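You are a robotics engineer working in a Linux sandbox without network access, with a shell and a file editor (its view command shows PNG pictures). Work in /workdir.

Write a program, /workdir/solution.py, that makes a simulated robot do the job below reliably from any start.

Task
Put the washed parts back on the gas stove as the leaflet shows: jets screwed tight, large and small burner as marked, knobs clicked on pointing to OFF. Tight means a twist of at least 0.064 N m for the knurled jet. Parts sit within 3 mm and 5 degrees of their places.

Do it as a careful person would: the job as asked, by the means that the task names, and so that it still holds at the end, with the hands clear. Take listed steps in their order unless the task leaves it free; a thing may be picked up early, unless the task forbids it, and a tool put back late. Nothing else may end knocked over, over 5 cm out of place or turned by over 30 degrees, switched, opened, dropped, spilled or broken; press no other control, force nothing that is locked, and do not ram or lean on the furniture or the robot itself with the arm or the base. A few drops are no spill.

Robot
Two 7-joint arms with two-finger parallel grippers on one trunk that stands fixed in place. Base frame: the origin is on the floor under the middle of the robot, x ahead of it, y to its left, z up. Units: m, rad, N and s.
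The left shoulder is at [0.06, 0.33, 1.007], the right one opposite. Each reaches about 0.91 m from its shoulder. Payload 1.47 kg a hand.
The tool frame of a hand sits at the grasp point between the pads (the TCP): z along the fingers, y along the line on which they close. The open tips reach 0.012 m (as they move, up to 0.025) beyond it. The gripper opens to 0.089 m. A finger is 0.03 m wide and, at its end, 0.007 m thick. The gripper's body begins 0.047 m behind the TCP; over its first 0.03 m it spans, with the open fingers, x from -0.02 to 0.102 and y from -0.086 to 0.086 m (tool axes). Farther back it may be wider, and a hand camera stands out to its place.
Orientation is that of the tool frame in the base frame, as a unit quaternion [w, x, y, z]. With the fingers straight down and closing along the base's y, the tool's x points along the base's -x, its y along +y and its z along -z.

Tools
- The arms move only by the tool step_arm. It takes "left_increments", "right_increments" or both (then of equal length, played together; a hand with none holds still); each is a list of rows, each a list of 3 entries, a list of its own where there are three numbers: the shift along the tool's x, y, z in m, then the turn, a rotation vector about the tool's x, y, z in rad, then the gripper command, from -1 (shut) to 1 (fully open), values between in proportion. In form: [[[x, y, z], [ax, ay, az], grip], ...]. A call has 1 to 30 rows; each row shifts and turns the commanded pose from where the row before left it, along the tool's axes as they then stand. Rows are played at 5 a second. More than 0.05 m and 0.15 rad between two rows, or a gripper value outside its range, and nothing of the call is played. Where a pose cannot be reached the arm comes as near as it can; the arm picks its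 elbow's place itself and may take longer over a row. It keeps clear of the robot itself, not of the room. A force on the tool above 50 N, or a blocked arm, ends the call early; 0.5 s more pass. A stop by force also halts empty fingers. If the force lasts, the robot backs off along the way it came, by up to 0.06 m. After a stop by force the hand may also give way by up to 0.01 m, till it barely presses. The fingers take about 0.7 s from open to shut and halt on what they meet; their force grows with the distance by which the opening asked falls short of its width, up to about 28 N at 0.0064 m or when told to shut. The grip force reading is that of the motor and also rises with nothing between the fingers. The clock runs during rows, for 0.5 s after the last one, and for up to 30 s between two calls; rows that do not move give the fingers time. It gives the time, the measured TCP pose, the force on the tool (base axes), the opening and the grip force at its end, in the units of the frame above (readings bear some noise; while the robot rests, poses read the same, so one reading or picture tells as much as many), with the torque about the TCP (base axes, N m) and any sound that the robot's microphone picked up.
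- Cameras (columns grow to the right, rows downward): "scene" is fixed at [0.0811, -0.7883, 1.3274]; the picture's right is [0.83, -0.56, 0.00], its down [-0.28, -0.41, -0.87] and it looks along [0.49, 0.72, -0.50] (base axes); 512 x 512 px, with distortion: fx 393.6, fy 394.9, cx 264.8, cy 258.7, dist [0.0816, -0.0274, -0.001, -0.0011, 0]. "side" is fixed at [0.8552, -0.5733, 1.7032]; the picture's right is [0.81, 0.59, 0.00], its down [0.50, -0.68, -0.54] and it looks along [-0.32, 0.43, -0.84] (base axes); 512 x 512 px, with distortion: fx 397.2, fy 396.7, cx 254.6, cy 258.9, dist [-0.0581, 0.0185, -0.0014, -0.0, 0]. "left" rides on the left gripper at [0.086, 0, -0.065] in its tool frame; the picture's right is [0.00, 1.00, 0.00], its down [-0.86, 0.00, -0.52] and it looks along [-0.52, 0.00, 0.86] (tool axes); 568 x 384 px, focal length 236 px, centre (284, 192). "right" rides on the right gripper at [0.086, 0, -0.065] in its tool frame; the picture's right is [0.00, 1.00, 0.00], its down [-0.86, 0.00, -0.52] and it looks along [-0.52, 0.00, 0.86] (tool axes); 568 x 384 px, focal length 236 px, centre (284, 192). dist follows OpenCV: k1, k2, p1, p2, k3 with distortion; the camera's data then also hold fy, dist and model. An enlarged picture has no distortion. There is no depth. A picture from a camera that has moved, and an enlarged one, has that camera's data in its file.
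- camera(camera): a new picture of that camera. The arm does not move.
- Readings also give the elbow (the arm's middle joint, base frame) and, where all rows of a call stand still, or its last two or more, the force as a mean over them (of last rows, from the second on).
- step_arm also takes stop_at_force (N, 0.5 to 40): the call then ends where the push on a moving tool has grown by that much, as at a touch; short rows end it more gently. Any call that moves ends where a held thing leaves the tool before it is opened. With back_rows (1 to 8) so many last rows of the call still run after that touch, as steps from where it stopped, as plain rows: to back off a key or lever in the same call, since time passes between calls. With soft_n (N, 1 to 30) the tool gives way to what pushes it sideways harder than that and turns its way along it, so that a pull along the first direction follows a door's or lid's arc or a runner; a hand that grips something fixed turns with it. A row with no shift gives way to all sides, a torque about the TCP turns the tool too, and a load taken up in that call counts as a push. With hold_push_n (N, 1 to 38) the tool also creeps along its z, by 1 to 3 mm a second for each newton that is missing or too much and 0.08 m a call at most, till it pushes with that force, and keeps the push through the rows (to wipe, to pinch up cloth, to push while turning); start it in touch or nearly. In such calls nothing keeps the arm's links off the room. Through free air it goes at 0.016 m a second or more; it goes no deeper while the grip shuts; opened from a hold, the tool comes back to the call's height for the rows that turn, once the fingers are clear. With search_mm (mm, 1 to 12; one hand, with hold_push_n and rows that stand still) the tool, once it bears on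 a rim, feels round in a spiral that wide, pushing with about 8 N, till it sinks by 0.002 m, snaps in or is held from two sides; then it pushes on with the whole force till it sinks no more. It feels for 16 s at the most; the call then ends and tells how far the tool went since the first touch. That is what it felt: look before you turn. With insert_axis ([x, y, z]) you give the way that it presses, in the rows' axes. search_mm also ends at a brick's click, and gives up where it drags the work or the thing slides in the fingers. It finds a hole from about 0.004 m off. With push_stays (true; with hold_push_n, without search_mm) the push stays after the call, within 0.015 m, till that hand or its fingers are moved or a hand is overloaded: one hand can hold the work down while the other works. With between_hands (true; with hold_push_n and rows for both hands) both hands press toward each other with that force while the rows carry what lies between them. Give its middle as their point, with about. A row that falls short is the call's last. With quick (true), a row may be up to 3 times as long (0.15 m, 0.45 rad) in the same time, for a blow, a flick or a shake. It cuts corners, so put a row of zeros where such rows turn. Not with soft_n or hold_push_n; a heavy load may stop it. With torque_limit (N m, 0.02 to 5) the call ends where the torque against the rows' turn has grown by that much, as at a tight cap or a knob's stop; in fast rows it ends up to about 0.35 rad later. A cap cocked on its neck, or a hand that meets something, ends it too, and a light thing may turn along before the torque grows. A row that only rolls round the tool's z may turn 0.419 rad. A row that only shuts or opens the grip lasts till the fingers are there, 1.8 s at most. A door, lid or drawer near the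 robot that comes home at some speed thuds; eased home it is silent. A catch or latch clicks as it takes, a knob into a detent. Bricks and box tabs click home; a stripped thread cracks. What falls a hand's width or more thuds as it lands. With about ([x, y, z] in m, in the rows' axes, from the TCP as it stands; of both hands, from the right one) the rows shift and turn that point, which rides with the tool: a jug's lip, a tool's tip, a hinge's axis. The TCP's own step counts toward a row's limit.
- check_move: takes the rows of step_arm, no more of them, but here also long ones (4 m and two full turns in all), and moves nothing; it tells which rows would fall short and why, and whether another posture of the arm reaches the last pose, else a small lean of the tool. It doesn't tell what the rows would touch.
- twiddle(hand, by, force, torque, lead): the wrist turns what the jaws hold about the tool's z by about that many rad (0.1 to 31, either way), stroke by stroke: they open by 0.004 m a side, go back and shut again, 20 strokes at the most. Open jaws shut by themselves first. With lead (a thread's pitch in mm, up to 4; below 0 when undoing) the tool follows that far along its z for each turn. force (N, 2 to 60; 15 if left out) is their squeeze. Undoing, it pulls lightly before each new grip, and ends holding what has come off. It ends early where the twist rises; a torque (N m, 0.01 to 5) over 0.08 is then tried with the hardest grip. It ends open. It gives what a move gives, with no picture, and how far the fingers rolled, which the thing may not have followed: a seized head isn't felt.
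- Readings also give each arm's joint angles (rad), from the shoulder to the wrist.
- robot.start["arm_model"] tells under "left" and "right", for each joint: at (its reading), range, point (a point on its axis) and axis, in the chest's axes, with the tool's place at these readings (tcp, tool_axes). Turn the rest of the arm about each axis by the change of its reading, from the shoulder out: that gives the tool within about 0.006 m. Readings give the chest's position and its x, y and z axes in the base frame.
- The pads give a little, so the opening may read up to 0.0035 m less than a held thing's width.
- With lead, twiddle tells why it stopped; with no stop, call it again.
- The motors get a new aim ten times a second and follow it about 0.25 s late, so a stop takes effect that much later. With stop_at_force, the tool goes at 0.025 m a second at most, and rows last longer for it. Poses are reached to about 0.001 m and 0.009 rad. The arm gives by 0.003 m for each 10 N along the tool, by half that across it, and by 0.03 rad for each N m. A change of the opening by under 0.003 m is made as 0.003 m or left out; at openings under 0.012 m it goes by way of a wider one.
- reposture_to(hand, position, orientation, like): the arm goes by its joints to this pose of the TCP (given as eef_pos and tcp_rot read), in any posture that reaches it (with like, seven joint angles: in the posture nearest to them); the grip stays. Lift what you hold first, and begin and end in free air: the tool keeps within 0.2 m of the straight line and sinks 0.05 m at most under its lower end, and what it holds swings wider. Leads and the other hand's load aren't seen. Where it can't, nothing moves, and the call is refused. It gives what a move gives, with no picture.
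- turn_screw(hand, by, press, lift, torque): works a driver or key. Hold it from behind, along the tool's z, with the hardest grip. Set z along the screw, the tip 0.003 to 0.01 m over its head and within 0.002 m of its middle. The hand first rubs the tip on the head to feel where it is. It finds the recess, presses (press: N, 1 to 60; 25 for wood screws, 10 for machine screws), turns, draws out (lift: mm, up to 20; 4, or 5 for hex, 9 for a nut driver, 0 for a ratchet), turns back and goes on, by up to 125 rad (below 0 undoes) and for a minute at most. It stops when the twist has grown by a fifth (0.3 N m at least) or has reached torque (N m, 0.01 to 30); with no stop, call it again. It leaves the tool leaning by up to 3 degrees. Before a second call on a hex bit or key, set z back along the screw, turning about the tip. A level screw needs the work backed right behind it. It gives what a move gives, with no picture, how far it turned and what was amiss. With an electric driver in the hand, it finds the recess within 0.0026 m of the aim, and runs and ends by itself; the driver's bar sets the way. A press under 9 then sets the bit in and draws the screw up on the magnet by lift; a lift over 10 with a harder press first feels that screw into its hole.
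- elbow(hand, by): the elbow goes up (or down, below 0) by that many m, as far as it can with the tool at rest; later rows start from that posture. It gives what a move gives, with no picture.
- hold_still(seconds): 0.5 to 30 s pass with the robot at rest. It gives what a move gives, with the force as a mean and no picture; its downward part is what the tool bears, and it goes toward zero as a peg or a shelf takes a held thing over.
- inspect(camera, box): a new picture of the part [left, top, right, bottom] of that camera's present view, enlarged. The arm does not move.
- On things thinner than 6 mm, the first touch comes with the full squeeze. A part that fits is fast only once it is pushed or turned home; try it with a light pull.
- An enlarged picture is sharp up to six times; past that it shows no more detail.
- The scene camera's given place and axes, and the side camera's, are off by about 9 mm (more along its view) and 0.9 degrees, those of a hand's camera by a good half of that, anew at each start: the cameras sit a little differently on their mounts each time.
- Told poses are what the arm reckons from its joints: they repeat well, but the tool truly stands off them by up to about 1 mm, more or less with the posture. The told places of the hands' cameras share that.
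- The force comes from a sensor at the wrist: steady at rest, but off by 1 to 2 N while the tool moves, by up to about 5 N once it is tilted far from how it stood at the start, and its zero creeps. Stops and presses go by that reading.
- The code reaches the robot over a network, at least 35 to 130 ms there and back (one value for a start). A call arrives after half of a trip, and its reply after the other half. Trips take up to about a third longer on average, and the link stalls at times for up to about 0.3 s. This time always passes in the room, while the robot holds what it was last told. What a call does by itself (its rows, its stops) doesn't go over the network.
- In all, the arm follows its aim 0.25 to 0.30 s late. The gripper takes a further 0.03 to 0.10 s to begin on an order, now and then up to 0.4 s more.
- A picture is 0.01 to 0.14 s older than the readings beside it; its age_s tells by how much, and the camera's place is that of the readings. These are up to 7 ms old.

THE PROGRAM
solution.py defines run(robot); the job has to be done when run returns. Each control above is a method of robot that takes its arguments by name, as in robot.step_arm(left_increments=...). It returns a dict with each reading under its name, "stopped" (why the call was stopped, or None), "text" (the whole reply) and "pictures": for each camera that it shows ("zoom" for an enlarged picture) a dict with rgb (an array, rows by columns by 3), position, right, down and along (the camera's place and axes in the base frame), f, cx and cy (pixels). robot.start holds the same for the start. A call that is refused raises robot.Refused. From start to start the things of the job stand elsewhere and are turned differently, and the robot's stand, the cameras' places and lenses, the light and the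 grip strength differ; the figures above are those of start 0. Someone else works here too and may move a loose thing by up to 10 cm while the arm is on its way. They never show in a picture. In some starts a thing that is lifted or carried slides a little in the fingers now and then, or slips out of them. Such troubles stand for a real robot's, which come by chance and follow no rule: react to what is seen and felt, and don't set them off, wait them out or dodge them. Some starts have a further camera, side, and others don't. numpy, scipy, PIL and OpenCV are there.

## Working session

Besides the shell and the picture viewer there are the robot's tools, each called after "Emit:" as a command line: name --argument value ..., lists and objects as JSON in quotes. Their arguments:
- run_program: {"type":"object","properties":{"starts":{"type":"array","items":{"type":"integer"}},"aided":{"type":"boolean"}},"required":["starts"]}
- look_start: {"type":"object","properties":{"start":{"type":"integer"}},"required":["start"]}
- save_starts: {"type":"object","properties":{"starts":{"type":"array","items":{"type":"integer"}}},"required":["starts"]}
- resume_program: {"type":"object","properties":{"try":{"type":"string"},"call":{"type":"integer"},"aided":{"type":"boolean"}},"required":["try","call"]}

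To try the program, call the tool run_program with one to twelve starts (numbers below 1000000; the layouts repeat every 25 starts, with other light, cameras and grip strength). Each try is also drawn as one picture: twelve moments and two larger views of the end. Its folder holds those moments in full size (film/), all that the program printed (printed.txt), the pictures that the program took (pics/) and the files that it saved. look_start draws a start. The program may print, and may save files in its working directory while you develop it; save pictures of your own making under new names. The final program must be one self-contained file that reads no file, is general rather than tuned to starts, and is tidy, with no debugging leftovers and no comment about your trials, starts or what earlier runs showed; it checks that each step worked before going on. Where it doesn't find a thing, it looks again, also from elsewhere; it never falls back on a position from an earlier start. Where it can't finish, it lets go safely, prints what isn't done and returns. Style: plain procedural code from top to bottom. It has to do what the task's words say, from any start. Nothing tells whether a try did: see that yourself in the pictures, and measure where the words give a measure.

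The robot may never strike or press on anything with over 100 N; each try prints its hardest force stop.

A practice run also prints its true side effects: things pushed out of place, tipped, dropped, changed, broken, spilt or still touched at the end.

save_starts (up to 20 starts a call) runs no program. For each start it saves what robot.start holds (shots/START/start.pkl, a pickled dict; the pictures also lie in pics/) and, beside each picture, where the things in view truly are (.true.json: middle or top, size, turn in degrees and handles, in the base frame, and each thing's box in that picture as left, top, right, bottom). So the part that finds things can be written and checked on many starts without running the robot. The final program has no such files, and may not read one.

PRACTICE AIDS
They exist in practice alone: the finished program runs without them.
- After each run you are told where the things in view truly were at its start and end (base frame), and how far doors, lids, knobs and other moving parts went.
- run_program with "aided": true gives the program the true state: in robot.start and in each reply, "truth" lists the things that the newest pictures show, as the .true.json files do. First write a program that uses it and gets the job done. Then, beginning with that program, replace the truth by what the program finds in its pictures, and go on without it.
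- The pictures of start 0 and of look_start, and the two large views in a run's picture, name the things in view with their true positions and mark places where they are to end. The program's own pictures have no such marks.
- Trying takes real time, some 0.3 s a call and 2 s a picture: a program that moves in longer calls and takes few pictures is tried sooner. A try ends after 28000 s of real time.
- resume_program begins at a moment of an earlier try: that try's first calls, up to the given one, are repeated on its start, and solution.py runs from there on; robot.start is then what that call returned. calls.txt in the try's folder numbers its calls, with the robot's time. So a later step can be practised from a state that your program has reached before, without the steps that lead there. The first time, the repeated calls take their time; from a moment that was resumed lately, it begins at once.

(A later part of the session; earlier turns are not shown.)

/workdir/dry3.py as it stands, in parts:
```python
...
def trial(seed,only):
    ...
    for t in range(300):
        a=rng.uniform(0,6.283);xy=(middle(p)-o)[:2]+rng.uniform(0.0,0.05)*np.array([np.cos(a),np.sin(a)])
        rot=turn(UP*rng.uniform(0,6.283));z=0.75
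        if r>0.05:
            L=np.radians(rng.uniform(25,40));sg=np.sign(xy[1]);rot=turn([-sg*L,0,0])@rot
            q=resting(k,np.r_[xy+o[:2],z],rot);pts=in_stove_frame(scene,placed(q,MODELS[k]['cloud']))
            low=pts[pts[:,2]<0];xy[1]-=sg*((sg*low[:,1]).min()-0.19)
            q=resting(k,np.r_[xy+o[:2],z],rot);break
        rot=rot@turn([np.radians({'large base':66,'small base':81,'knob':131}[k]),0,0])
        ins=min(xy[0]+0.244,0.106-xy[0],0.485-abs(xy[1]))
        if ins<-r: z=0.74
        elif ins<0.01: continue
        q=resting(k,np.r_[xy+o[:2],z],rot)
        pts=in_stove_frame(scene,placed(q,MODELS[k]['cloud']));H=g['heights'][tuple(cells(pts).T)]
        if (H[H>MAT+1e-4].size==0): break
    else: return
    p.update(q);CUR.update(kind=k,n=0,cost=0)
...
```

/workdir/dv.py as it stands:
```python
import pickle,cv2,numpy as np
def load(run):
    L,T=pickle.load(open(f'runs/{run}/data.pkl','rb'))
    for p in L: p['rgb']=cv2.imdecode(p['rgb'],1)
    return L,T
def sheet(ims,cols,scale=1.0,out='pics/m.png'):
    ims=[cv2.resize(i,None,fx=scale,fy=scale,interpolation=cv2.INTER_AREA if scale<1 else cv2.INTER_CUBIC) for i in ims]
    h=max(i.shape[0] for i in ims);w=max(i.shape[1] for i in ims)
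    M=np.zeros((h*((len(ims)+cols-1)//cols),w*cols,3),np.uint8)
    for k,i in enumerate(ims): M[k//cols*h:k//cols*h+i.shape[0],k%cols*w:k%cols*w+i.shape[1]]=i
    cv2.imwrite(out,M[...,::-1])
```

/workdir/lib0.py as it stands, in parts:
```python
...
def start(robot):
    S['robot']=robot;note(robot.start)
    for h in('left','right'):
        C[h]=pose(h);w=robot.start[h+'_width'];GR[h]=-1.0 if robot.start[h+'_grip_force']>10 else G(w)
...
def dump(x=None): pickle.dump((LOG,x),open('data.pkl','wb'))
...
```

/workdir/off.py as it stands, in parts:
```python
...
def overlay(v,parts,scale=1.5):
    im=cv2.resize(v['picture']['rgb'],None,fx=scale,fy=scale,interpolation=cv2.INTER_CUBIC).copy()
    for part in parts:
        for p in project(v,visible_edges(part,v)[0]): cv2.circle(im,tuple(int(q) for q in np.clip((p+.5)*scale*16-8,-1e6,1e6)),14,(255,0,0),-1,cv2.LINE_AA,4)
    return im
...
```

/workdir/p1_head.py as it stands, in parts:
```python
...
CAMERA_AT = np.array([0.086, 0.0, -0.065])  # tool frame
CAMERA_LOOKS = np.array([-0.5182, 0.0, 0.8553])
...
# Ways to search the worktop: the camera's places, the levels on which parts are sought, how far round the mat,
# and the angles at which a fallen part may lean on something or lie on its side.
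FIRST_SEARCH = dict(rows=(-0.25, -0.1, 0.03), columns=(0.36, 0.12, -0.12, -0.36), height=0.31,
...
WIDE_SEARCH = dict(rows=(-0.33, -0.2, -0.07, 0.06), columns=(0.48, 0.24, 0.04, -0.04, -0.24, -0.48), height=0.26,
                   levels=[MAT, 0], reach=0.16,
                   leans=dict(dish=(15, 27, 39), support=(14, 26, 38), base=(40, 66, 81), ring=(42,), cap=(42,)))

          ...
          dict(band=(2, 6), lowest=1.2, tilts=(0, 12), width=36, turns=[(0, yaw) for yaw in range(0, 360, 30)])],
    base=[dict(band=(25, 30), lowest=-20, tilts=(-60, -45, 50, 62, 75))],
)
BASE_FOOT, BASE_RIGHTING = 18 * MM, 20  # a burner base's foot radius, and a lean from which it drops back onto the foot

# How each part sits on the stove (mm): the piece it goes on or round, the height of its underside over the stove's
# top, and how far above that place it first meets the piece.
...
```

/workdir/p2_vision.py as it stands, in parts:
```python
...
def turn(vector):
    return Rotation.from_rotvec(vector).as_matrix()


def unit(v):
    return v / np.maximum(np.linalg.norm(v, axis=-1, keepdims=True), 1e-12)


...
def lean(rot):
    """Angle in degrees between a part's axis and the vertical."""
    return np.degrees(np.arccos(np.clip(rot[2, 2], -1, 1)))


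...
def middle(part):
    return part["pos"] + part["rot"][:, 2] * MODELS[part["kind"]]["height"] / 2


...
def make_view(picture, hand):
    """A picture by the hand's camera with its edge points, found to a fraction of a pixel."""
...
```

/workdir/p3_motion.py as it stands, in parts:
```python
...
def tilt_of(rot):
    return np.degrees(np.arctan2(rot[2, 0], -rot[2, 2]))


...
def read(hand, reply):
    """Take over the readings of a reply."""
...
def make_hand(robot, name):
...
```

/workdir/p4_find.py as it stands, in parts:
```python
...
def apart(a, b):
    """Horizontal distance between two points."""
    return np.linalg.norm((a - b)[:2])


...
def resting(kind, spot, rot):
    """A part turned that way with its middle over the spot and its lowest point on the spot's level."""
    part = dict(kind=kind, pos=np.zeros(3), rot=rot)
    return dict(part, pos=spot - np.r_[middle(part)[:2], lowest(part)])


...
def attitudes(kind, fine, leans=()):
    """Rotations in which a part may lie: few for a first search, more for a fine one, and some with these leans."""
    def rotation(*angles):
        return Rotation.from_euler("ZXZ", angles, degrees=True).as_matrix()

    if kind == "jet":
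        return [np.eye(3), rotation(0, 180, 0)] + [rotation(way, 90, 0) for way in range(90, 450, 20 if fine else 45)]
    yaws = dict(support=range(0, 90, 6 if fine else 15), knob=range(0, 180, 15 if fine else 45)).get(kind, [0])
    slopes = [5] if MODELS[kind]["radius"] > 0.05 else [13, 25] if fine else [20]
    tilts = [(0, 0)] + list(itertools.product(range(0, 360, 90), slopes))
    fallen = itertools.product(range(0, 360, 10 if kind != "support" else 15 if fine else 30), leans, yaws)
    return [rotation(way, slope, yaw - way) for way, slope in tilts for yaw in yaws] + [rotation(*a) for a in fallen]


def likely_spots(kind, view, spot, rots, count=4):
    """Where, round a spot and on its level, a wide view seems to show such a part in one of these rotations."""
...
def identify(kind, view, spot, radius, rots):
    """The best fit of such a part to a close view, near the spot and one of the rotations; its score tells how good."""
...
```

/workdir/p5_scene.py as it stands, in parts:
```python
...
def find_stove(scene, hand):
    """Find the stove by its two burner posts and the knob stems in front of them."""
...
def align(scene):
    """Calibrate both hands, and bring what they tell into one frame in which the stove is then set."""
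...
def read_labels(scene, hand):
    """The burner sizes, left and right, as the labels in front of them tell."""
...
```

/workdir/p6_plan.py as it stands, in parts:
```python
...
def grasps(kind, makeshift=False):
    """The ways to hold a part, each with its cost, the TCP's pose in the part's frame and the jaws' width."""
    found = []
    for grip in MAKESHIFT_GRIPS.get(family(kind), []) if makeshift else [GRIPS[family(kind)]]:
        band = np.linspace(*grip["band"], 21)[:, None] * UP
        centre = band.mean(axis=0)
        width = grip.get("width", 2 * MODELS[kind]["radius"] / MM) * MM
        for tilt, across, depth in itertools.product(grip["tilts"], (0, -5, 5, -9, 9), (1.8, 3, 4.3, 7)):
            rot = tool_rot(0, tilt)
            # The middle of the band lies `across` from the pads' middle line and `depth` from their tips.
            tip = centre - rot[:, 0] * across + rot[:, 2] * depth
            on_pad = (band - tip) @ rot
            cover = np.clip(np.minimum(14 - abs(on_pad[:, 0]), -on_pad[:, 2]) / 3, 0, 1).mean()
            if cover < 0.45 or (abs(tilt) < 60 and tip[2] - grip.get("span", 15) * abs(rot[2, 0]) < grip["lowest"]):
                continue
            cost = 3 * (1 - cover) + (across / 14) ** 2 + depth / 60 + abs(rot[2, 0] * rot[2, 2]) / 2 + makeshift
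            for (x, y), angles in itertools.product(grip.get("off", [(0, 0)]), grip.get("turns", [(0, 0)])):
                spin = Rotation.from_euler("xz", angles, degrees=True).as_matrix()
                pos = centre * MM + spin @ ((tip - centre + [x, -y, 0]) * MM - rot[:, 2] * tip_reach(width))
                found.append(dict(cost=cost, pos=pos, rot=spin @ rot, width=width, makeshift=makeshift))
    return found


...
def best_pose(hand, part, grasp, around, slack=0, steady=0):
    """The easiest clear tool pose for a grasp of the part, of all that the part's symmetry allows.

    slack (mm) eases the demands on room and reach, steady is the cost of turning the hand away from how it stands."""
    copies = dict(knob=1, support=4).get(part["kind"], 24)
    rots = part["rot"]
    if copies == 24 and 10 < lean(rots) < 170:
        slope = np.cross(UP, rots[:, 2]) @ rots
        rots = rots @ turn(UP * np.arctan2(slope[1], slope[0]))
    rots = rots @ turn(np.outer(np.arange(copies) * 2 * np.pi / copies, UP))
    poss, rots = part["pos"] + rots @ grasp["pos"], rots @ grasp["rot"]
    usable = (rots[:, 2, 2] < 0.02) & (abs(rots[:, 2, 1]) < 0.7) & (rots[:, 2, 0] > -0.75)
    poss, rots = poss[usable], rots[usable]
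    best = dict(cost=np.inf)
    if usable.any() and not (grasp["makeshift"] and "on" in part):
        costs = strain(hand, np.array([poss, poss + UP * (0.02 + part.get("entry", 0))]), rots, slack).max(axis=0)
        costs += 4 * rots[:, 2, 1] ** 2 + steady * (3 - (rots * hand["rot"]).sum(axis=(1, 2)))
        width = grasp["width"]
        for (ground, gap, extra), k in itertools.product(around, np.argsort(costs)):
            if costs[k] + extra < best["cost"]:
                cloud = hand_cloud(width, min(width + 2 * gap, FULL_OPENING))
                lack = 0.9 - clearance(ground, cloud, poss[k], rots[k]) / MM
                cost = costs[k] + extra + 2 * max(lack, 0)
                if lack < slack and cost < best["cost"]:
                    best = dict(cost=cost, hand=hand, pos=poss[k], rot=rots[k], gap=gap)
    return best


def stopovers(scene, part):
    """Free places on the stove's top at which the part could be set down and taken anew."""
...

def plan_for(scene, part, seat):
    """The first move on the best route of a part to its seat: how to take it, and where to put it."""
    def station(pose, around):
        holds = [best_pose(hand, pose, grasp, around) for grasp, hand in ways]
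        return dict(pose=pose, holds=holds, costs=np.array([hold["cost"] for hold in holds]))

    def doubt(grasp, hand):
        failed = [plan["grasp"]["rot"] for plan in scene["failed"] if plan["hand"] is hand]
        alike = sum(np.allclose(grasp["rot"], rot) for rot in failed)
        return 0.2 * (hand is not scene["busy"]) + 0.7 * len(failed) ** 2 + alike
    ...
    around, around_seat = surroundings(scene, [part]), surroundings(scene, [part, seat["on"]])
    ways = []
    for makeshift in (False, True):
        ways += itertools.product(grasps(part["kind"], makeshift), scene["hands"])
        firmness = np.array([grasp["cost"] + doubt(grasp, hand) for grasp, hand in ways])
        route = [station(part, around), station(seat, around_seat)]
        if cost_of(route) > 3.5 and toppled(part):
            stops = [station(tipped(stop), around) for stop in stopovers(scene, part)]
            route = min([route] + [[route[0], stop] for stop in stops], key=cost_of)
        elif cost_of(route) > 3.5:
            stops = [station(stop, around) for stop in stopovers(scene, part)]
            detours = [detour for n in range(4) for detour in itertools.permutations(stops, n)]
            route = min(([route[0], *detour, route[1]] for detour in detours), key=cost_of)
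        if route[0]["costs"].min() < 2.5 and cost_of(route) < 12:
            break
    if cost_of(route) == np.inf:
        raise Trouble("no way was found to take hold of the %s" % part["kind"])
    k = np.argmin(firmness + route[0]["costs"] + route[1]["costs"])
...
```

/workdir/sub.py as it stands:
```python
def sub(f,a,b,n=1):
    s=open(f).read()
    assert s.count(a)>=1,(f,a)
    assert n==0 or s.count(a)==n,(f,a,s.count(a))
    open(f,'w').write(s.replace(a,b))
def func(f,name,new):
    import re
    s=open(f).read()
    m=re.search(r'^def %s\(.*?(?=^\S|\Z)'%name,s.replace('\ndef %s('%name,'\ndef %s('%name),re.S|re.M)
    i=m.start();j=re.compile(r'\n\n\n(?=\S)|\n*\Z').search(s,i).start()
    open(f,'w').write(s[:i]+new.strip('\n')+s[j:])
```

```bash
cd /workdir && ls runs/035_start64/pics | sort -n | head -70 | tr '\n' ' '; cat runs/035_start64/pics/406_zoom.json; ls runs | tr '\n' ' '; ls shots | tr '\n' ' '; ls -lt *.py | head -30; sed -n 1,75p runs/035_start64/calls.txt | tr '\n' ';'
```

```text
000_left.json 000_left.png 000_right.json 000_right.png 000_scene.json 000_scene.png 000_side.json 000_side.png 006_zoom.json 006_zoom.png 007_zoom.json 007_zoom.png 008_zoom.json 008_zoom.png 010_zoom.json 010_zoom.png 011_zoom.json 011_zoom.png 014_zoom.json 014_zoom.png 015_zoom.json 015_zoom.png 017_zoom.json 017_zoom.png 018_zoom.json 018_zoom.png 021_zoom.json 021_zoom.png 022_zoom.json 022_zoom.png 024_zoom.json 024_zoom.png 025_zoom.json 025_zoom.png 031_zoom.json 031_zoom.png 032_zoom.json 032_zoom.png 034_zoom.json 034_zoom.png 035_zoom.json 035_zoom.png 042_zoom.json 042_zoom.png 043_zoom.json 043_zoom.png 046_zoom.json 046_zoom.png 047_zoom.json 047_zoom.png 050_zoom.json 050_zoom.png 051_zoom.json 051_zoom.png 053_zoom.json 053_zoom.png 054_zoom.json 054_zoom.png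 060_zoom.json 060_zoom.png 061_zoom.json 061_zoom.png 063_zoom.json 063_zoom.png 064_zoom.json 064_zoom.png 067_zoom.json 067_zoom.png 068_zoom.json 068_zoom.png {"position": [0.6884, -0.5045, 0.9303], "right": [-0.2549, -0.9669, 0.0095], "down": [-0.8264, 0.223, 0.5171], "along": [-0.5022, 0.124, -0.8559], "f": 616.2, "cx": 277.5, "cy": 378.8, "age_s": 0.031}002_start1 003_start0 004_start11 005_start9 006_start9 007_start0 007_start1 007_start11 007_start3 007_start4 007_start8 008_start9 009_start9 010_start9 011_start9 012_start11 013_start9 014_start9 015_start9 016_start9 017_start9 018_start9 019_start0 019_start1 019_start11 019_start8 020_start0 020_start1 020_start11 020_start2 020_start3 020_start4 020_start6 020_start8 021_start12 021_start13 021_start14 021_start15 021_start16 021_start17 023_start12 024_start12 025_start13 026_start18 026_start19 026_start20 026_start21 026_start22 026_start23 026_start24 026_start40 028_start28 028_start30 028_start31 028_start32 028_start34 028_start45 029_start35 029_start36 029_start37 029_start38 029_start39 029_start49 030_start38 031_start1 031_start2 032_start0 032_start1 032_start11 032_start12 032_start13 032_start14 032_start2 032_start3 032_start4 032_start6 032_start8 032_start9 033_start0 033_start1 033_start2 033_start3 033_start4 033_start6 033_start8 033_start9 034_start50 034_start51 034_start52 034_start53 034_start54 034_start55 034_start56 034_start57 034_start58 034_start59 034_start60 034_start61 035_start62 035_start63 035_start64 035_start65 035_start66 035_start67 035_start68 035_start69 035_start70 035_start71 035_start72 035_start73 tmp 0 1 10 11 12 13 14 15 16 17 18 19 2 20 21 22 23 24 3 4 5 6 7 8 9 -rw-r--r-- 1 agent agent 83104 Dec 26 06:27 sol_035.py
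-rw-r--r-- 1 agent agent 83104 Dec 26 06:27 solution.py
-rw-r--r-- 1 agent agent 23688 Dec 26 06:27 p7_handle.py
-rw-r--r-- 1 agent agent 11612 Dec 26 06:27 p3_motion.py
-rw-r--r-- 1 agent agent   496 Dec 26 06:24 sheet.py
-rw-r--r-- 1 agent agent 82922 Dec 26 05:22 sol_034.py
-rw-r--r-- 1 agent agent  9863 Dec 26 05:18 p6_plan.py
-rw-r--r-- 1 agent agent 10185 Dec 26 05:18 p5_scene.py
-rw-r--r-- 1 agent agent  5346 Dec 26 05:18 p4_find.py
-rw-r--r-- 1 agent agent  7361 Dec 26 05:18 p1_head.py
-rw-r--r-- 1 agent agent  1661 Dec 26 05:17 final.py
-rw-r--r-- 1 agent agent  2285 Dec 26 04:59 knobtest.py
-rw-r--r-- 1 agent agent  1010 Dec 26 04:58 kp.py
-rw-r--r-- 1 agent agent 16702 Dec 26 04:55 p2_vision.py
-rw-r--r-- 1 agent agent   641 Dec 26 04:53 t12.py
-rw-r--r-- 1 agent agent   463 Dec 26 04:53 vb.py
-rw-r--r-- 1 agent agent   556 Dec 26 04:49 va.py
-rw-r--r-- 1 agent agent  1047 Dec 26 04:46 t11.py
-rw-r--r-- 1 agent agent  1475 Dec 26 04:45 cases.py
-rw-r--r-- 1 agent agent  1470 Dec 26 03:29 t10.py
-rw-r--r-- 1 agent agent  1895 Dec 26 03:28 drop.py
-rw-r--r-- 1 agent agent  2927 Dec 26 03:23 dry3.py
-rw-r--r-- 1 agent agent  6339 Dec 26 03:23 dry.py
-rw-r--r-- 1 agent agent   708 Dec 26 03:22 t9.py
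-rw-r--r-- 1 agent agent 85073 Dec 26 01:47 sol_030.py
-rw-r--r-- 1 agent agent  2817 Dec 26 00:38 dry2.py
-rw-r--r-- 1 agent agent  1483 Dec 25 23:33 t8.py
-rw-r--r-- 1 agent agent  3311 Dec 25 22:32 dbg.py
-rw-r--r-- 1 agent agent   327 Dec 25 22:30 t7.py
-rw-r--r-- 1 agent agent   971 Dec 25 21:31 t6.py
1 1.4 s reposture_to;2 7.0 s step_arm;3 13.4 s step_arm;4 13.5 s inspect;5 13.9 s inspect;6 14.2 s inspect;7 16.3 s step_arm;8 16.4 s inspect;9 16.6 s inspect;10 18.8 s step_arm;11 18.9 s inspect;12 19.1 s inspect;13 22.8 s step_arm;14 22.8 s inspect;15 23.0 s inspect;16 26.1 s step_arm;17 26.1 s inspect;18 26.4 s inspect;19 30.8 s step_arm;20 30.9 s inspect;21 31.1 s inspect;22 32.7 s step_arm;23 35.4 s reposture_to;24 38.2 s step_arm;25 38.2 s inspect;26 38.5 s inspect;27 42.3 s step_arm;28 42.3 s inspect;29 42.6 s inspect;30 45.3 s step_arm;31 48.9 s step_arm;32 50.1 s reposture_to;33 54.1 s step_arm;34 54.2 s inspect;35 54.4 s inspect;36 56.1 s reposture_to;37 58.1 s step_arm;38 58.2 s inspect;39 58.4 s inspect;40 62.1 s step_arm;41 62.1 s inspect;42 62.4 s inspect;43 65.4 s step_arm;44 65.5 s inspect;45 65.7 s inspect;46 67.4 s step_arm;47 68.5 s reposture_to;48 72.7 s step_arm;49 72.8 s inspect;50 73.1 s inspect;51 76.1 s step_arm;52 76.2 s inspect;53 76.4 s inspect;54 80.1 s step_arm;55 80.2 s inspect;56 80.4 s inspect;57 82.5 s step_arm;58 83.8 s reposture_to;59 86.8 s step_arm;60 86.9 s inspect;61 87.0 s inspect;62 88.9 s step_arm;63 92.3 s step_arm;64 92.3 s inspect;65 93.3 s inspect;66 94.9 s inspect;67 95.6 s inspect;68 96.0 s inspect;69 96.6 s inspect;70 97.6 s inspect;71 98.4 s inspect;72 99.1 s inspect;73 99.9 s inspect;74 101.7 s reposture_to;75 103.5 s step_arm;
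```

Emit:
save_starts --starts '[64]'

```text
shots/64: start.pkl, pics/000_scene.true.json, pics/000_right.true.json, pics/000_left.true.json, pics/000_side.true.json
```

```bash
cd /workdir && cat off.py dry.py dbg.py cases.py; grep -n "trace(" p?_*.py | cut -c1-200; python - <<'E'
import pickle,json,glob
s=pickle.load(open('shots/64/start.pkl','rb'));print(s.keys())
import os
print(os.popen('find shots/64 -type f').read())
for t in json.load(open(glob.glob('shots/64/**/000_side.true.json',recursive=True)[0])): print(t)
E
```

```text
import pickle,glob,sys,os
for f in 'p1_head p2_vision p3_motion p4_find p5_scene p6_plan p7_handle'.split(): exec(open('/workdir/'+f+'.py').read())
np.set_printoptions(precision=4,suppress=True,linewidth=200)
def trace(*a): pass
def lv(run,n):
    p,m,t,o,*x=pickle.load(open(f'/workdir/runs/{run}/view_{n:03d}.pkl','rb'))
    p['rgb']=cv2.imdecode(p['rgb'],1)
    x=x or [np.zeros(3),None]
    return make_view(p,dict(mount=m,at=t[0],axes=t[1],opening=o,bias=x[0],stove=x[1]))
def overlay(v,parts,scale=1.5):
    im=cv2.resize(v['picture']['rgb'],None,fx=scale,fy=scale,interpolation=cv2.INTER_CUBIC).copy()
    for part in parts:
        for p in project(v,visible_edges(part,v)[0]): cv2.circle(im,tuple(int(q) for q in np.clip((p+.5)*scale*16-8,-1e6,1e6)),14,(255,0,0),-1,cv2.LINE_AA,4)
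    return im
sys.path.insert(0,"/workdir")
from dv import sheet
# dry run of the whole job on the posture model; random layouts
import sys,time,pickle,tr,collections
for f in 'p1_head p2_vision p3_motion p4_find p5_scene p6_plan p7_handle'.split(): exec(open(f+'.py').read())
import traceback
np.set_printoptions(precision=3,suppress=True,linewidth=200)
KIND={'knurled jet':'jet','drip dish':'dish','gas knob':'knob','pan support':'support'}
def kind(n): return KIND.get(n) or n.replace('burner ','').replace('flame ','')
LOG=[];CUR={}
def trace(h,tag,*a):
    if tag=='strokes': CUR['w']=0.015
    if tag=='plan': CUR['w']=a[0]['grasp']['width'];CUR['ms']=CUR.get('ms',0)+a[0]['grasp']['makeshift'];CUR['plan']=(a[1],a[2]);CUR['n']=max(CUR.get('n',0),a[2]);CUR['cost']=max(CUR.get('cost',0),a[1])
def play(hand,poses,**o):
    if 'torque_limit' in o:
        CUR['strokes']=CUR.get('strokes',0)+1
        if CUR['strokes']>20: CUR['strokes']=0
    P,R=map(np.array,zip(*poses));s,sw,b,tw=posture(hand,P,R)
    bad=(s<0.2)|(b<9)|(abs(tw)>172)|(abs(sw)>150)|(s>0.646)
    if bad.any():
        i=np.argmax(bad);st=[f.name for f in traceback.extract_stack() if f.name not in('play','follow','<module>','move','advance','job','run_one')]
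        LOG.append('%s %s %s p%s h%.0f t%.0f s%.3f sw%.0f b%.0f tw%.0f'%(CUR['kind'],hand['name'][0],'>'.join(st),P[i],heading_of(R[i]),tilt_of(R[i]),s[i],sw[i],b.min(),tw[i]))
    k=-1
    if 'torque_limit' in o: k=0
    hand.update(pos=P[k],rot=R[k],at=P[k],axes=R[k],joints=[0,0,0,0,0,1,hand['side']*np.radians(tw[k])])
    hand['opening']=CUR.get('w',0.015) if hand['grip']==-1 else (hand['grip']+1)*FULL_OPENING/2
    return True
def unwind(*a): pass
def photograph(hand,*a): return dict(eye=hand['at']+hand['axes']@CAMERA_AT)
def identify(kind,view,spot,r,rots): return dict(min((p for p in SC['parts'] if p['kind']==kind),key=lambda p:apart(middle(p),spot)),score=1)
def refit(p,*a): return dict(p,score=1)
def locate(p,*a): return dict(p,score=1)
def grounded(s,p,v): return p
def measure_hold(h): pass
def merit(*a): return 1
def with_pointer(p,v): return p
def survey(*a,**k): pass
def press_on(h,g): play(h,[(g,h['rot'])]);return True
def make_scene(n,rng,mode):
    s=pickle.load(open(f'shots/{n}/start.pkl','rb'))
    class R: start=dict(s,stopped=None,text='')
    T=tr.truth(n);c=np.array([t for t in T if 'stove' in t['name']][0]['centre'])
    o=np.array([c[0]+0.03,c[1],0.808])
    sh=np.r_[rng.uniform(0.599,0.729)-c[0],rng.uniform(-0.116,-0.01)-c[1],0] if mode else np.zeros(3)
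    scene=dict(hands=[make_hand(R,'left'),make_hand(R,'right')],stove=dict(pos=o+sh,rot=np.eye(3)),parts=[],failed=[],mishap=None)
    scene['busy']=scene['hands'][1];o=o+sh
    def free(p):
        r=MODELS[p['kind']]['radius']
        return all(apart(middle(p),middle(q))>r+MODELS[q['kind']]['radius']+0.012 for q in scene['parts'])
    T=[t for t in T if kind(t['name']) in STOCK]
    for k in STOCK:
        ts=[t for t in T if kind(t['name'])==k]
        while len(ts)<STOCK[k]: ts.append(dict(centre=[o[0]-sh[0]-0.2,o[1]-sh[1]+0.1,0],tilt=0,yaw=0))
        for t in ts:
            for tries in range(200):
                xy=np.array(t['centre'][:2])+sh[:2]-o[:2];r=MODELS[k]['radius']
                yaw=rng.uniform(0,360) if mode or k=='jet' else t['yaw']+(45 if k=='support' else 90 if k=='knob' else 0)
                if mode and k in('jet','knob'):
                    xy=np.array([rng.uniform(-0.28,-0.159-r-0.004),rng.uniform(-0.2,0.2) if rng.random()<0.85 else rng.uniform(-0.42,0.42)])
                    if abs(xy[1])<0.042+r and -0.222-r<xy[0]<-0.196+r: continue
                elif mode and r<0.04: xy=xy+rng.uniform(-0.03,0.03,2)
                rot=turn(UP*np.radians(yaw));z=0.75;over=-0.244-xy[0]
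                if k=='jet':
                    u=rng.random()
                    if over>-0.004:
                        if over<0.008: xy[0]-=0.012
                        z=0.74
                        if mode or t['tilt']: rot=rot@(turn([0,np.pi/2,0]) if (u<0.5 if mode else t['tilt']==90) else turn([np.pi,0,0]) if u<0.85 else np.eye(3))
                        if lean(rot)>80 and lean(rot)<100 and over<0.014: xy[0]-=0.004
                elif over>r: z=0.74
                elif over>0 and r<0.04:
                    rot=turn([0,-np.arcsin(min(0.010/(r+over),0.56)),0])@rot;z=0.74
                p=dict(resting(k,np.r_[xy+o[:2],z],rot),seated=False)
                if free(p) or not mode: break
            scene['parts'].append(p)
    return scene
def run_one(n,seed,mode,only=None):
    global SC
    SC=scene=make_scene(n,np.random.default_rng(seed),mode);LOG.clear();CUR['kind']='jet'
    for h in scene['hands']:
        h.update(pos=np.array([0.42,0.45*h['side'],1.06]),rot=tool_rot(0,0));play(h,[(h['pos'],h['rot'])])
    jobs=[(name if name in STOCK else size+' '+name,fixture(scene,*(('stem',stem) if name=='knob' else ('post',post)))) for name,(size,post,stem) in itertools.product(SEATS,zip(('large','small'),POSTS,STEMS))]
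    out=[]
    for k,fx in jobs:
        CUR.update(kind=k,n=0,cost=0);seat=seat_for(scene,k,fx);p=choose(scene,seat)
        desc='%s at %s lean %.0f yaw %.0f'%(k,in_stove_frame(scene,middle(p)),lean(p['rot']),np.degrees(np.arctan2(p['rot'][1,0],p['rot'][0,0])))
        try:
            if only and family(k) not in only: raise StopIteration
            for i in range(6):
                if done(scene,k,fx): break
                advance(scene,k,fx)
            else: raise Trouble('loops')
            if CUR['n']>3 or CUR['cost']>9: out.append('  long route %d cost %.1f %s'%(CUR['n'],CUR['cost'],desc))
        except (Trouble,StopIteration) as e:
            if isinstance(e,Trouble): out.append('  FAIL %s: %s'%(desc,e))
            for h in scene['hands']: h.update(holds=None,grip=1.0)
            if not any(q['kind']==k and not q['seated'] for q in scene['parts']) or missing(scene,k): scene['parts'].append(p)
            q=choose(scene,seat);q.update(pos=seat['pos'],rot=seat['rot'],seated=True,tight=True)
    if not only: review(scene,jobs)
    out+=['  '+l for l in dict.fromkeys(LOG)][:4]
    if out: print('---',n,seed,scene['stove']['pos'][:2]);print('\n'.join(out),flush=True)
if __name__=='__main__':
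    mode=int(sys.argv[1]);only=sys.argv[4].split(',') if len(sys.argv)>4 else None
    for seed in range(int(sys.argv[2]),int(sys.argv[3])): run_one(seed%25,seed,mode,only)

np.set_printoptions(precision=4, suppress=True, linewidth=250)
_KIND={'knurled jet':'jet','drip dish':'dish','gas knob':'knob','pan support':'support'}
def _kind(n): return _KIND.get(n) or n.replace('burner ','').replace('flame ','')
def _truth(hand):
    rb=hand["robot"]
    if 'truth' not in rb.start: return []
    T=[]
    for cam in ('side' if 'side' in rb.start['pictures'] else 'scene',):
        t=rb.camera(camera=cam).get('truth',[]);T+=t['things'] if isinstance(t,dict) else t
    return T
def _tilt(r): return np.degrees(np.arctan2(r[2,0],-r[2,2]))
def _fmt(hand,x):
    if isinstance(x,dict) and 'kind' in x:
        s='%s[%s l%.1f y%.0f s%.2f]'%(x['kind'],np.round(x['pos'],4),lean(x['rot']),np.degrees(np.arctan2(x['rot'][1,0],x['rot'][0,0])),x.get('score',-1))
        return s
    if isinstance(x,dict) and 'end_rot' in x:
        return 'cost %.1f gap %.0f pick h%.0f t%.0f end h%.0f t%.0f -> %s'%(x['cost'],x['gap']*1e3,heading_of(x['rot']),_tilt(x['rot']),heading_of(x['end_rot']),_tilt(x['end_rot']),_fmt(hand,x['target']))
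    if isinstance(x,(np.ndarray,float,list)):
        try: return str(np.round(x,4))
        except Exception: pass
    return str(x)
_TROUBLES=[];_CAP=6
_LOG=open('log.txt','w',buffering=1)
def trace(hand, tag, *a):
    if tag=="TROUBLE":
        _TROUBLES.append(1)
        if len(_TROUBLES)>=_CAP: globals()['MAX_TRIES']=0
    if tag == "play":
        r = hand["reply"]
        extra = [l[:160] for l in r['text'].split('\n') if not l.startswith(('left_', 'right_', 'chest', 'time_s', 'stopped')) and 'joints allow' not in l and 'stops so far' not in l]
        p=posture(hand,hand['at'],hand['axes'])
        s="  %6.1f %s n%d at %s h%.0f t%.0f err %s F %s T %s w %.1f q %s e%.2f est %.3f %s %s %s %s" % (r["time_s"], hand["name"][0], a[0], hand["at"],heading_of(hand['axes']),_tilt(hand['axes']), np.round((hand["at"] - hand["pos"]) * 1e3, 1), hand["force"], hand["torque"], hand["opening"] * 1e3,np.degrees(hand['joints']).round().astype(int),elbow_out(hand),p[0],np.round(p[1:]).astype(int), a[1] or "", (r["stopped"] or "")[:90], " | ".join(extra))
    else:
        s="# %s %s "%(hand['name'][0],tag)+' '.join(_fmt(hand,x) for x in a)
        if tag.startswith('!'):
            if _VIEWS and tag!='!down':
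                v=_VIEWS[-1];im=cv2.resize(v['picture']['rgb'],None,fx=1.5,fy=1.5,interpolation=cv2.INTER_CUBIC)[...,::-1].copy()
                for p in project(v,visible_edges(a[0],v)[0]): cv2.circle(im,tuple(int(q) for q in np.clip((p+.5)*1.5*16-8,-1e6,1e6)),14,(0,0,255),-1,cv2.LINE_AA,4)
                cv2.imwrite('ov_%03d.jpg'%len(_VIEWS),im);s+=' ov%d'%len(_VIEWS)
            T=[t for t in _truth(hand) if _kind(t['name'])==a[0]['kind']]
            if T:
                t=min(T,key=lambda t:np.linalg.norm(np.array(t['centre'])-middle(a[0])))
                s+='  TRUE err %s tilt %s yaw %s'%(np.round((middle(a[0])-t['centre'])*1e3,1),t['tilt'],t['yaw'])
    _LOG.write(s+'\n')
_VIEWS=[]
_photograph=photograph
def photograph(*a):
    v=_photograph(*a)
    if len(_VIEWS)>3: _VIEWS[-4]=None
    _VIEWS.append(v)
    import pickle
    pickle.dump((dict(v['picture'],rgb=cv2.imencode('.png',v['picture']['rgb'])[1]),a[0]['mount'],v['tool'],v['opening'],a[0]['bias'],a[0]['stove']),open('view_%03d.pkl'%len(_VIEWS),'wb'))
    return v
from off import *
import re
CASES=[(0,'large base',(0.7545,-0.43,0.773)),(1,'large base',(0.808,-0.492,0.773)),(6,'large base',(0.738,-0.491,0.773)),(8,'large base',(0.805,-0.479,0.773)),(9,'small base',(0.701,0.423,0.77)),(11,'large base',(0.735,-0.493,0.773)),(12,'large base',(0.725,-0.499,0.773)),(13,'large base',(0.789,-0.548,0.773)),
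(0,'support',(0.71,0.24,0.813)),(1,'support',(0.861,0.169,0.806)),(3,'support',(0.76,-0.357,0.813)),(6,'support',(0.624,0.181,0.814)),(8,'support',(0.759,0.19,0.813))]
def index(s):
    out=[]
    for f in sorted(glob.glob(f'runs/032_start{s}/view_*.pkl')):
        p=pickle.load(open(f,'rb'))[0];out.append((int(f[-7:-4]),np.array([p['right'],p['down'],p['along']]),np.array(p['position']),p['f'],np.array([p['cx'],p['cy']])))
    return out
if __name__=='__main__':
  R=[]
  for s,kind,c in CASES:
    log=open(f'runs/032_start{s}/log.txt').read()
    i=log.index('DROPPED '+kind);lo=int(re.findall(r' ov(\d+)',log[:i])[-1])+1
    m=re.search(r'!hold '+kind+r'.* ov(\d+)',log[i:]);hi=int(m.group(1)) if m and kind!='support' else 9999
    wide=[];close=[]
    for n,A,e,f,cc in index(s):
        if not lo<=n<hi: continue
        d=A@(np.array(c)-e);u=d[:2]/d[2]*f+cc;r=MODELS[kind]['radius']*f/d[2]
        if d[2]>0.2 and abs(u[0]-284)<284-r*0.8 and abs(u[1]-192)<192-r*0.8: (wide if f<480 else close).append((n,int(f)))
    print(s,kind,wide[:6],close[:6]);R.append((s,kind,c,wide,close))
  pickle.dump(R,open('cases.pkl','wb'))
p3_motion.py:114:        trace(hand, "play", len(rows), options)
p3_motion.py:196:            trace(hand, "play", 0, "ELBOW")
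p3_motion.py:210:            trace(hand, "play", 0, "REPOSTURE")
p5_scene.py:47:                trace(hand, "stove", lift, scene["stove"]["pos"], left["score"], right["score"], [s["score"] for s in stems])
p5_scene.py:85:            trace(hand, "mount", solution[:3] / MM, np.degrees(solution[3:6]), solution[6:], np.round(errors, 2))
p5_scene.py:118:        trace(hand, "labels", left, right)
p5_scene.py:183:            trace(hand, "seen", part)
p6_plan.py:157:    trace(plan["hand"], "plan", plan, cost_of(route), len(route))
p7_handle.py:112:    trace(dict(name=" "), "locate", free, level)
p7_handle.py:133:        trace(hand, "locate", free, found)
p7_handle.py:135:    trace(hand, "!hold", found, "moved", (middle(found) - middle(part)) @ axes / MM, np.degrees(Rotation.from_matrix(found["rot"] @ part["rot"].T).as_rotvec() @ axes))
p7_handle.py:151:    trace(plan["hand"], "!look", found)
p7_handle.py:165:        trace(hand, "!near", found)
p7_handle.py:170:            trace(hand, "!hover", part)
p7_handle.py:221:    trace(hand, "!mate", found, (found["pos"] - mate["pos"]) / MM)
p7_handle.py:244:    trace(hand, "pressed", push, (rest - goal) / MM, idle[2] - hand["force"][2])
p7_handle.py:264:    trace(hand, "!down", carried(hand), (hand["at"] - goal) / MM, down)
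p7_handle.py:304:    trace(hand, "!placed", part, (part["pos"] - seat["pos"]) / MM, merit(found, views[1]), part["seated"])
p7_handle.py:340:    trace(hand, "strokes", half, grasp["cost"], grasp["pos"], tilt_of(grasp["rot"]), strain(hand, poss, rots).max(), hand["centre"])
p7_handle.py:357:        trace(hand, "twist", stalls[-1], reached, hand["force"], hand["torque"])
p7_handle.py:363:    trace(hand, "tight", jet.get("tight"), np.int32(stalls).tolist())
p7_handle.py:446:            trace(scene["busy"], "TROUBLE", trouble)
p7_handle.py:487:        trace(scene["busy"], "STOPPED", trouble)
dict_keys(['stopped', 'text', 'time_s', 'left_eef_pos', 'left_tcp_rot', 'left_wrist_force', 'left_wrist_torque', 'left_width', 'left_grip_force', 'left_joint angles', 'left_elbow', 'right_eef_pos', 'right_tcp_rot', 'right_wrist_force', 'right_wrist_torque', 'right_width', 'right_grip_force', 'right_joint angles', 'right_elbow', 'chest position', 'chest axes', 'pictures', 'arm_model'])
shots/64/start.pkl
shots/64/pics/000_scene.png
shots/64/pics/000_left.json
shots/64/pics/000_left.png
shots/64/pics/000_side.true.json
shots/64/pics/000_scene.json
shots/64/pics/000_scene.true.json
shots/64/pics/000_right.true.json
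shots/64/pics/000_right.png
shots/64/pics/000_left.true.json
shots/64/pics/000_side.json
shots/64/pics/000_right.json
shots/64/pics/000_side.png

time_s
things
```

```bash
cd /workdir && cat > cal64.py <<'E'
from off import *
import json
RUN='runs/035_start64/pics/'
NUMS=sorted(int(os.path.basename(f).split('_')[0]) for f in glob.glob(RUN+'*_zoom.png'))
def pic(n,run=RUN):
    p=json.load(open(run+'%03d_zoom.json'%n));p['rgb']=cv2.imread(run+'%03d_zoom.png'%n)[...,::-1].copy();return p
def view_of(n,hand,run=RUN):
    p=pic(n,run);y=unit(np.array(p['right']));al=unit(np.array(p['along']));dn=np.array(p['down'])
    R=np.c_[y,al,dn]@np.linalg.inv(np.c_[[0,1,0],CAMERA_LOOKS,np.cross(CAMERA_LOOKS,[0,1,0])])
    hand.update(at=np.array(p['position'])-R@CAMERA_AT+hand['bias'],axes=R)
    return make_view(p,hand)
if __name__=='__main__':
    it=iter(NUMS)
    def photograph(hand,*a): return view_of(next(it),hand)
    def fly(*a): pass
    def park(*a): pass
    def trace(h,*a): print(h['name'],*a)
    s=pickle.load(open('shots/64/start.pkl','rb'))
    class R: start=s
    hands=[make_hand(R,'left'),make_hand(R,'right')]
    scene=dict(hands=hands,parts=[],busy=hands[1],failed=[],mishap=None)
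    find_stove(scene,hands[1]);align(scene);print(read_labels(scene,hands[0]),next(it),scene['stove'])
    pickle.dump(dict(stove=scene['stove'],hands=[{k:h[k] for k in('mount','bias','shoulder')} for h in hands]),open('cal64.pkl','wb'))
E
python cal64.py
cat > ed1.py <<'E'
from sub import *
sub('p1_head.py','base=(40, 66, 81), ring=(42,), cap=(42,)))','base=(40, 66, 81, 180), ring=(42,), cap=(42,)))')
sub('p1_head.py','the angles at which a fallen part may lean on something or lie on its side.','the angles at which a fallen part may lean on something, lie on its side or stand on its head.')
sub('p1_head.py','''    base=[dict(band=(25, 30), lowest=-20, tilts=(-60, -45, 50, 62, 75))],
''','''    base=[dict(band=(25, 30), lowest=-20, tilts=(-60, -45, 50, 62, 75)),
          dict(band=(1, 13), highest=19, tilts=(-102, -108, -115, 145, 151), width=36, toppled=True)],
''')
sub('p1_head.py','''from which it drops back onto the foot
''','''from which it drops back onto the foot
BASE_LYING = {"large base": 66, "small base": 81}  # the lean of one that lies on its side
''')
sub('p4_find.py','''    fallen = itertools.product(range(0, 360, 10 if kind != "support" else 15 if fine else 30), leans, yaws)
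''','''    ways = range(0, 360, 10 if kind != "support" else 15 if fine else 30)
    fallen = [(way, slope, yaw) for way, slope, yaw in itertools.product(ways, leans, yaws) if slope < 180 or way == 0]
''')
sub('p6_plan.py','''            if cover < 0.45 or (abs(tilt) < 60 and tip[2] - grip.get("span", 15) * abs(rot[2, 0]) < grip["lowest"]):
                continue
''','''            corner = grip.get("span", 15) * abs(rot[2, 0])
            too_low = abs(tilt) < 60 and tip[2] - corner < grip["lowest"]
            if cover < 0.45 or too_low or tip[2] + corner > grip.get("highest", np.inf):
                continue
''')
sub('p6_plan.py','''width=width, makeshift=makeshift))
''','''width=width, makeshift=makeshift,
                                  toppled=grip.get("toppled")))
''')
sub('p6_plan.py','''    if usable.any() and not (grasp["makeshift"] and "on" in part):
''','''    if usable.any() and not (grasp["makeshift"] and "on" in part) and (toppled(part) or not grasp.get("toppled")):
''')
sub('p6_plan.py','''def plan_for(scene, part, seat):
''','''def laid(stop):
    """A pose in which a burner base lies on its side at the stopover."""
    spin = turn(stop["rot"][:, 0] * np.radians(BASE_LYING[stop["kind"]]))
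    return resting(stop["kind"], stop["pos"], spin @ stop["rot"])


def plan_for(scene, part, seat):
''')
sub('p6_plan.py','''            route = min([route] + [[route[0], stop] for stop in stops], key=cost_of)
''','''            detours = [[]]
            if lean(part["rot"]) > 120:
                detours += [[station(laid(stop), around)] for stop in stopovers(scene, part)]
            route = min([route] + [[route[0], *detour, stop] for detour in detours for stop in stops], key=cost_of)
''')
E
python ed1.py && cat > t13.py <<'E'
from cal64 import *
import time
C=pickle.load(open('cal64.pkl','rb'))
H=dict(C['hands'][1],opening=0.0888,stove=C['stove'])
c=np.array([0.703,-0.505,0.767]);ims=[];kind='large base';leans=WIDE_SEARCH['leans']['base']
for n in NUMS:
    if n<425 or n>760: continue
    p=pic(n);A=np.array([p['right'],p['down'],p['along']]);d=A@(c-p['position']);u=d[:2]/d[2]*p['f']+[p['cx'],p['cy']];r=0.029*p['f']/d[2]
    if not(d[2]>0.15 and abs(u[0]-284)<284-r*0.8 and abs(u[1]-192)<192-r*0.8): continue
    v=view_of(n,H);t=time.time()
    if p['f']<750:
        sp=likely_spots(kind,v,np.r_[v['eye'][:2]+[0.07,0],0.75],attitudes(kind,False,leans))
        print(n,'wide f%.0f'%p['f'],v['eye'],[round(apart(s,c)*1e3) for s in sp],'%.1fs'%(time.time()-t))
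    q=identify(kind,v,np.r_[c[:2]+[0.004,-0.003],0.75],0.018,attitudes(kind,True,leans))
    q0=identify(kind,v,np.r_[c[:2]+[0.004,-0.003],0.75],0.018,attitudes(kind,True))
    print(n,'  close f%.0f l%.0f e%s s%.2f | upright only l%.0f s%.2f'%(p['f'],lean(q['rot']),(middle(q)-c)*1e3,q['score'],lean(q0['rot']),q0['score']),flush=True);ims.append(overlay(v,[q],1))
sheet(ims[:12],4,0.55,'pics/m_inv.png')
E
python t13.py
```

```text
Traceback (most recent call last):
  File "/workdir/cal64.py", line 22, in <module>
    find_stove(scene,hands[1]);align(scene);print(read_labels(scene,hands[0]),next(it),scene['stove'])
    ~~~~~~~~~~^^^^^^^^^^^^^^^^
  File "<string>", line 34, in find_stove
  File "<string>", line 27, in overview
  File "<string>", line 216, in fly
  File "<string>", line 169, in move
  File "<string>", line 162, in follow
  File "<string>", line 112, in play
AttributeError: type object 'R' has no attribute 'step_arm'
Traceback (most recent call last):
  File "/workdir/t13.py", line 3, in <module>
    C=pickle.load(open('cal64.pkl','rb'))
                  ~~~~^^^^^^^^^^^^^^^^^^
FileNotFoundError: [Errno 2] No such file or directory: 'cal64.pkl'
```

```bash
cd /workdir && sed -e "s/{'large base':66,'small base':81,'knob':131}\[k\]/180/" dry3.py > dry4.py && python - <<'E'
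from off import *
for g in grasps('large base',True):
    if g['toppled']: print(round(g['cost'],2),g['pos']*1e3,round(tilt_of(g['rot'])))
print(len(grasps('large base',True)),len(grasps('large base')))
E
(timeout 400 python dry4.py 0 8 base > d4a.txt 2>&1 &) ; timeout 400 python dry4.py 8 16 base > d4b.txt 2>&1; sleep 5; cat d4a.txt d4b.txt
```

```text
2.46 [20.9283  0.     -2.5602] -102
1.61 [19.7545  0.     -2.3107] -102
1.3 [18.4829  0.     -2.0404] -102
1.35 [15.8419  0.     -1.479 ] -102
2.83 [20.0967  0.     -6.4727] -102
2.26 [18.9229  0.     -6.2232] -102
2.23 [17.6513  0.     -5.953 ] -102
2.28 [15.0103  0.     -5.3916] -102
2.57 [19.8144  0.     -4.6954] -108
1.81 [18.6731  0.     -4.3246] -108
1.4 [17.4367  0.     -3.9228] -108
1.39 [14.8689  0.     -3.0885] -108
2.87 [18.5783  0.     -8.4996] -108
2.31 [17.437   0.     -8.1288] -108
2.26 [16.2006  0.     -7.7271] -108
2.3 [13.6328  0.     -6.8927] -108
2.68 [18.2413  0.     -7.023 ] -115
2.03 [17.1538  0.     -6.5158] -115
1.56 [15.9756  0.     -5.9664] -115
2.97 [ 16.5509   0.     -10.6482] -115
2.39 [ 15.4633   0.     -10.1411] -115
2.26 [14.2851  0.     -9.5917] -115
2.3 [11.8381  0.     -8.4506] -115
2.68 [-12.8817   0.     -11.397 ] 145
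2.35 [-12.1935   0.     -10.4141] 145
2.81 [ -8.786    0.     -14.2649] 145
2.48 [ -8.0977   0.     -13.2819] 145
2.12 [ -7.352   0.    -12.217] 145
1.54 [ -5.8034   0.     -10.0053] 145
3.09 [ -5.5094   0.     -16.5592] 145
2.76 [ -4.8211   0.     -15.5762] 145
2.41 [ -4.0754   0.     -14.5113] 145
1.94 [ -2.5268   0.     -12.2996] 145
2.66 [-10.8882   0.     -12.6428] 151
2.35 [-10.3064   0.     -11.5932] 151
2.02 [ -9.6761   0.     -10.4562] 151
2.79 [-15.2613   0.     -10.2187] 151
2.79 [ -6.5151   0.     -15.0668] 151
2.48 [ -5.9333   0.     -14.0173] 151
2.15 [ -5.303    0.     -12.8803] 151
1.56 [ -3.9941   0.     -10.5188] 151
3.07 [ -3.0166   0.     -17.0061] 151
2.76 [ -2.4348   0.     -15.9565] 151
2.44 [ -1.8046   0.     -14.8195] 151
1.85 [ -0.4956   0.     -12.458 ] 151
145 115
0 ok large base 3 5.3 41s  
1 ok large base 3 5.3 40s  
2 ok large base 3 5.4 40s  
3 ok large base 3 5.3 40s  
4 ok large base 3 5.4 41s  
5 ok small base 3 6.1 42s  
6 ok large base 3 5.2 43s  
7 ok large base 3 5.3 41s  
8 ok small base 3 6.2 42s  
9 ok small base 3 5.8 47s  
10 ok small base 3 6.1 50s  
11 ok large base 3 5.2 45s  
12 ok small base 3 5.7 46s  
13 ok large base 3 5.4 40s  
14 ok large base 3 5.2 45s  
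15 ok large base 3 5.2 43s  
```

```bash
cd /workdir && sed -i "s/^from off import \*/exec(open('off.py').read())/" cal64.py && python cal64.py && timeout 500 python t13.py
```

```text
right stove 0.02 [ 0.627  -0.0636  0.828 ] 0.4072091556120755 0.3739716012069834 [np.float64(0.5807058376002706), np.float64(0.580769372150918)]
right mount [-1.6737 -2.573  12.6278] [ 0.4774 -0.1638  0.0223] [ 0.5022 -0.0167  0.8151  0.5018 -0.1088  0.8152] [0.04 0.1  0.15 0.05 0.09 0.08 0.09 0.07 0.08 0.09 0.09 0.03 0.07 0.14]
left mount [0.3911 1.2714 9.983 ] [0.2651 0.1391 0.5573] [ 0.503  -0.0172  0.8155  0.5031 -0.1092  0.8156] [0.07 0.1  0.16 0.12 0.12 0.15 0.26 0.31 0.11 0.1  0.12 0.09 0.09 0.16]
left labels 0.07010376 -0.16165073
['large', 'small'] 78 {'pos': array([ 0.6285, -0.0632,  0.8073]), 'rot': array([[ 1.    ,  0.0015,  0.    ],
       [-0.0015,  1.    ,  0.    ],
       [ 0.    , -0.    ,  1.    ]])}
439 wide f453 [ 0.5299 -0.4216  1.1042] [6, 150, 205, 116] 2.3s
439   close f453 l179 e[-2.1375  0.1875  1.925 ] s0.62 | upright only l24 s0.17
441   close f1192 l180 e[-0.7836 -0.4375 -0.83  ] s0.57 | upright only l26 s0.12
442   close f1394 l180 e[-0.8014 -0.4168 -0.7836] s0.57 | upright only l13 s0.12
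443   close f1410 l180 e[-0.838  -0.4188 -0.6789] s0.58 | upright only l26 s0.11
445 wide f453 [ 0.6593 -0.4212  1.104 ] [5, 173, 145, 292] 2.2s
445   close f453 l180 e[-0.8733  0.7268  0.4727] s0.55 | upright only l23 s0.21
446   close f1327 l180 e[-0.7652  0.2322 -1.1136] s0.60 | upright only l28 s0.13
447   close f1410 l180 e[-0.7441  0.2597 -1.0383] s0.59 | upright only l29 s0.11
449   close f1410 l180 e[-0.7732  0.2375 -1.0943] s0.59 | upright only l23 s0.12
513 wide f451 [ 0.5606 -0.5419  1.0536] [4, 145, 110] 2.3s
513   close f451 l180 e[-1.6535 -0.7482  2.2224] s0.61 | upright only l27 s0.18
514   close f1039 l180 e[-0.2193 -0.3428 -0.7084] s0.61 | upright only l21 s0.14
581 wide f453 [ 0.6901 -0.5406  1.0541] [4, 100] 2.2s
581   close f453 l180 e[-0.0265  0.2222  0.6458] s0.55 | upright only l12 s0.18
582   close f1161 l180 e[ 0.0277  0.3123 -0.6627] s0.68 | upright only l26 s0.14
605 wide f453 [ 0.5294 -0.4196  1.1041] [6, 146, 202, 185] 2.2s
605   close f453 l179 e[-1.8883  0.3252  1.6211] s0.60 | upright only l24 s0.17
607   close f1192 l180 e[-0.7698 -0.1808 -0.6857] s0.57 | upright only l13 s0.12
608   close f1394 l180 e[-0.8244 -0.1714 -0.5711] s0.56 | upright only l27 s0.11
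609   close f1410 l180 e[-0.7809 -0.1544 -0.5886] s0.58 | upright only l13 s0.11
611 wide f453 [ 0.6594 -0.42    1.1051] [4, 173, 134, 291] 2.1s
611   close f453 l180 e[-1.0507  0.5577  0.8694] s0.56 | upright only l22 s0.22
612   close f1332 l180 e[-0.8005  0.048  -0.8249] s0.61 | upright only l25 s0.13
613   close f1415 l180 e[-0.8339  0.0968 -0.6025] s0.61 | upright only l28 s0.13
614   close f1415 l180 e[-0.8257  0.0374 -0.6749] s0.61 | upright only l21 s0.13
678 wide f453 [ 0.5596 -0.5412  1.0546] [5, 145, 110] 2.2s
678   close f453 l180 e[-1.8028 -0.3133  2.7313] s0.60 | upright only l27 s0.18
679   close f1041 l180 e[ 0.0091  0.131  -0.6173] s0.60 | upright only l23 s0.13
745 wide f451 [ 0.6894 -0.5412  1.0531] [4, 101] 2.3s
745   close f451 l180 e[-0.1424  0.3142  0.7564] s0.56 | upright only l1 s0.20
746   close f1161 l180 e[-0.1237  0.6264 -0.6925] s0.69 | upright only l25 s0.14
```

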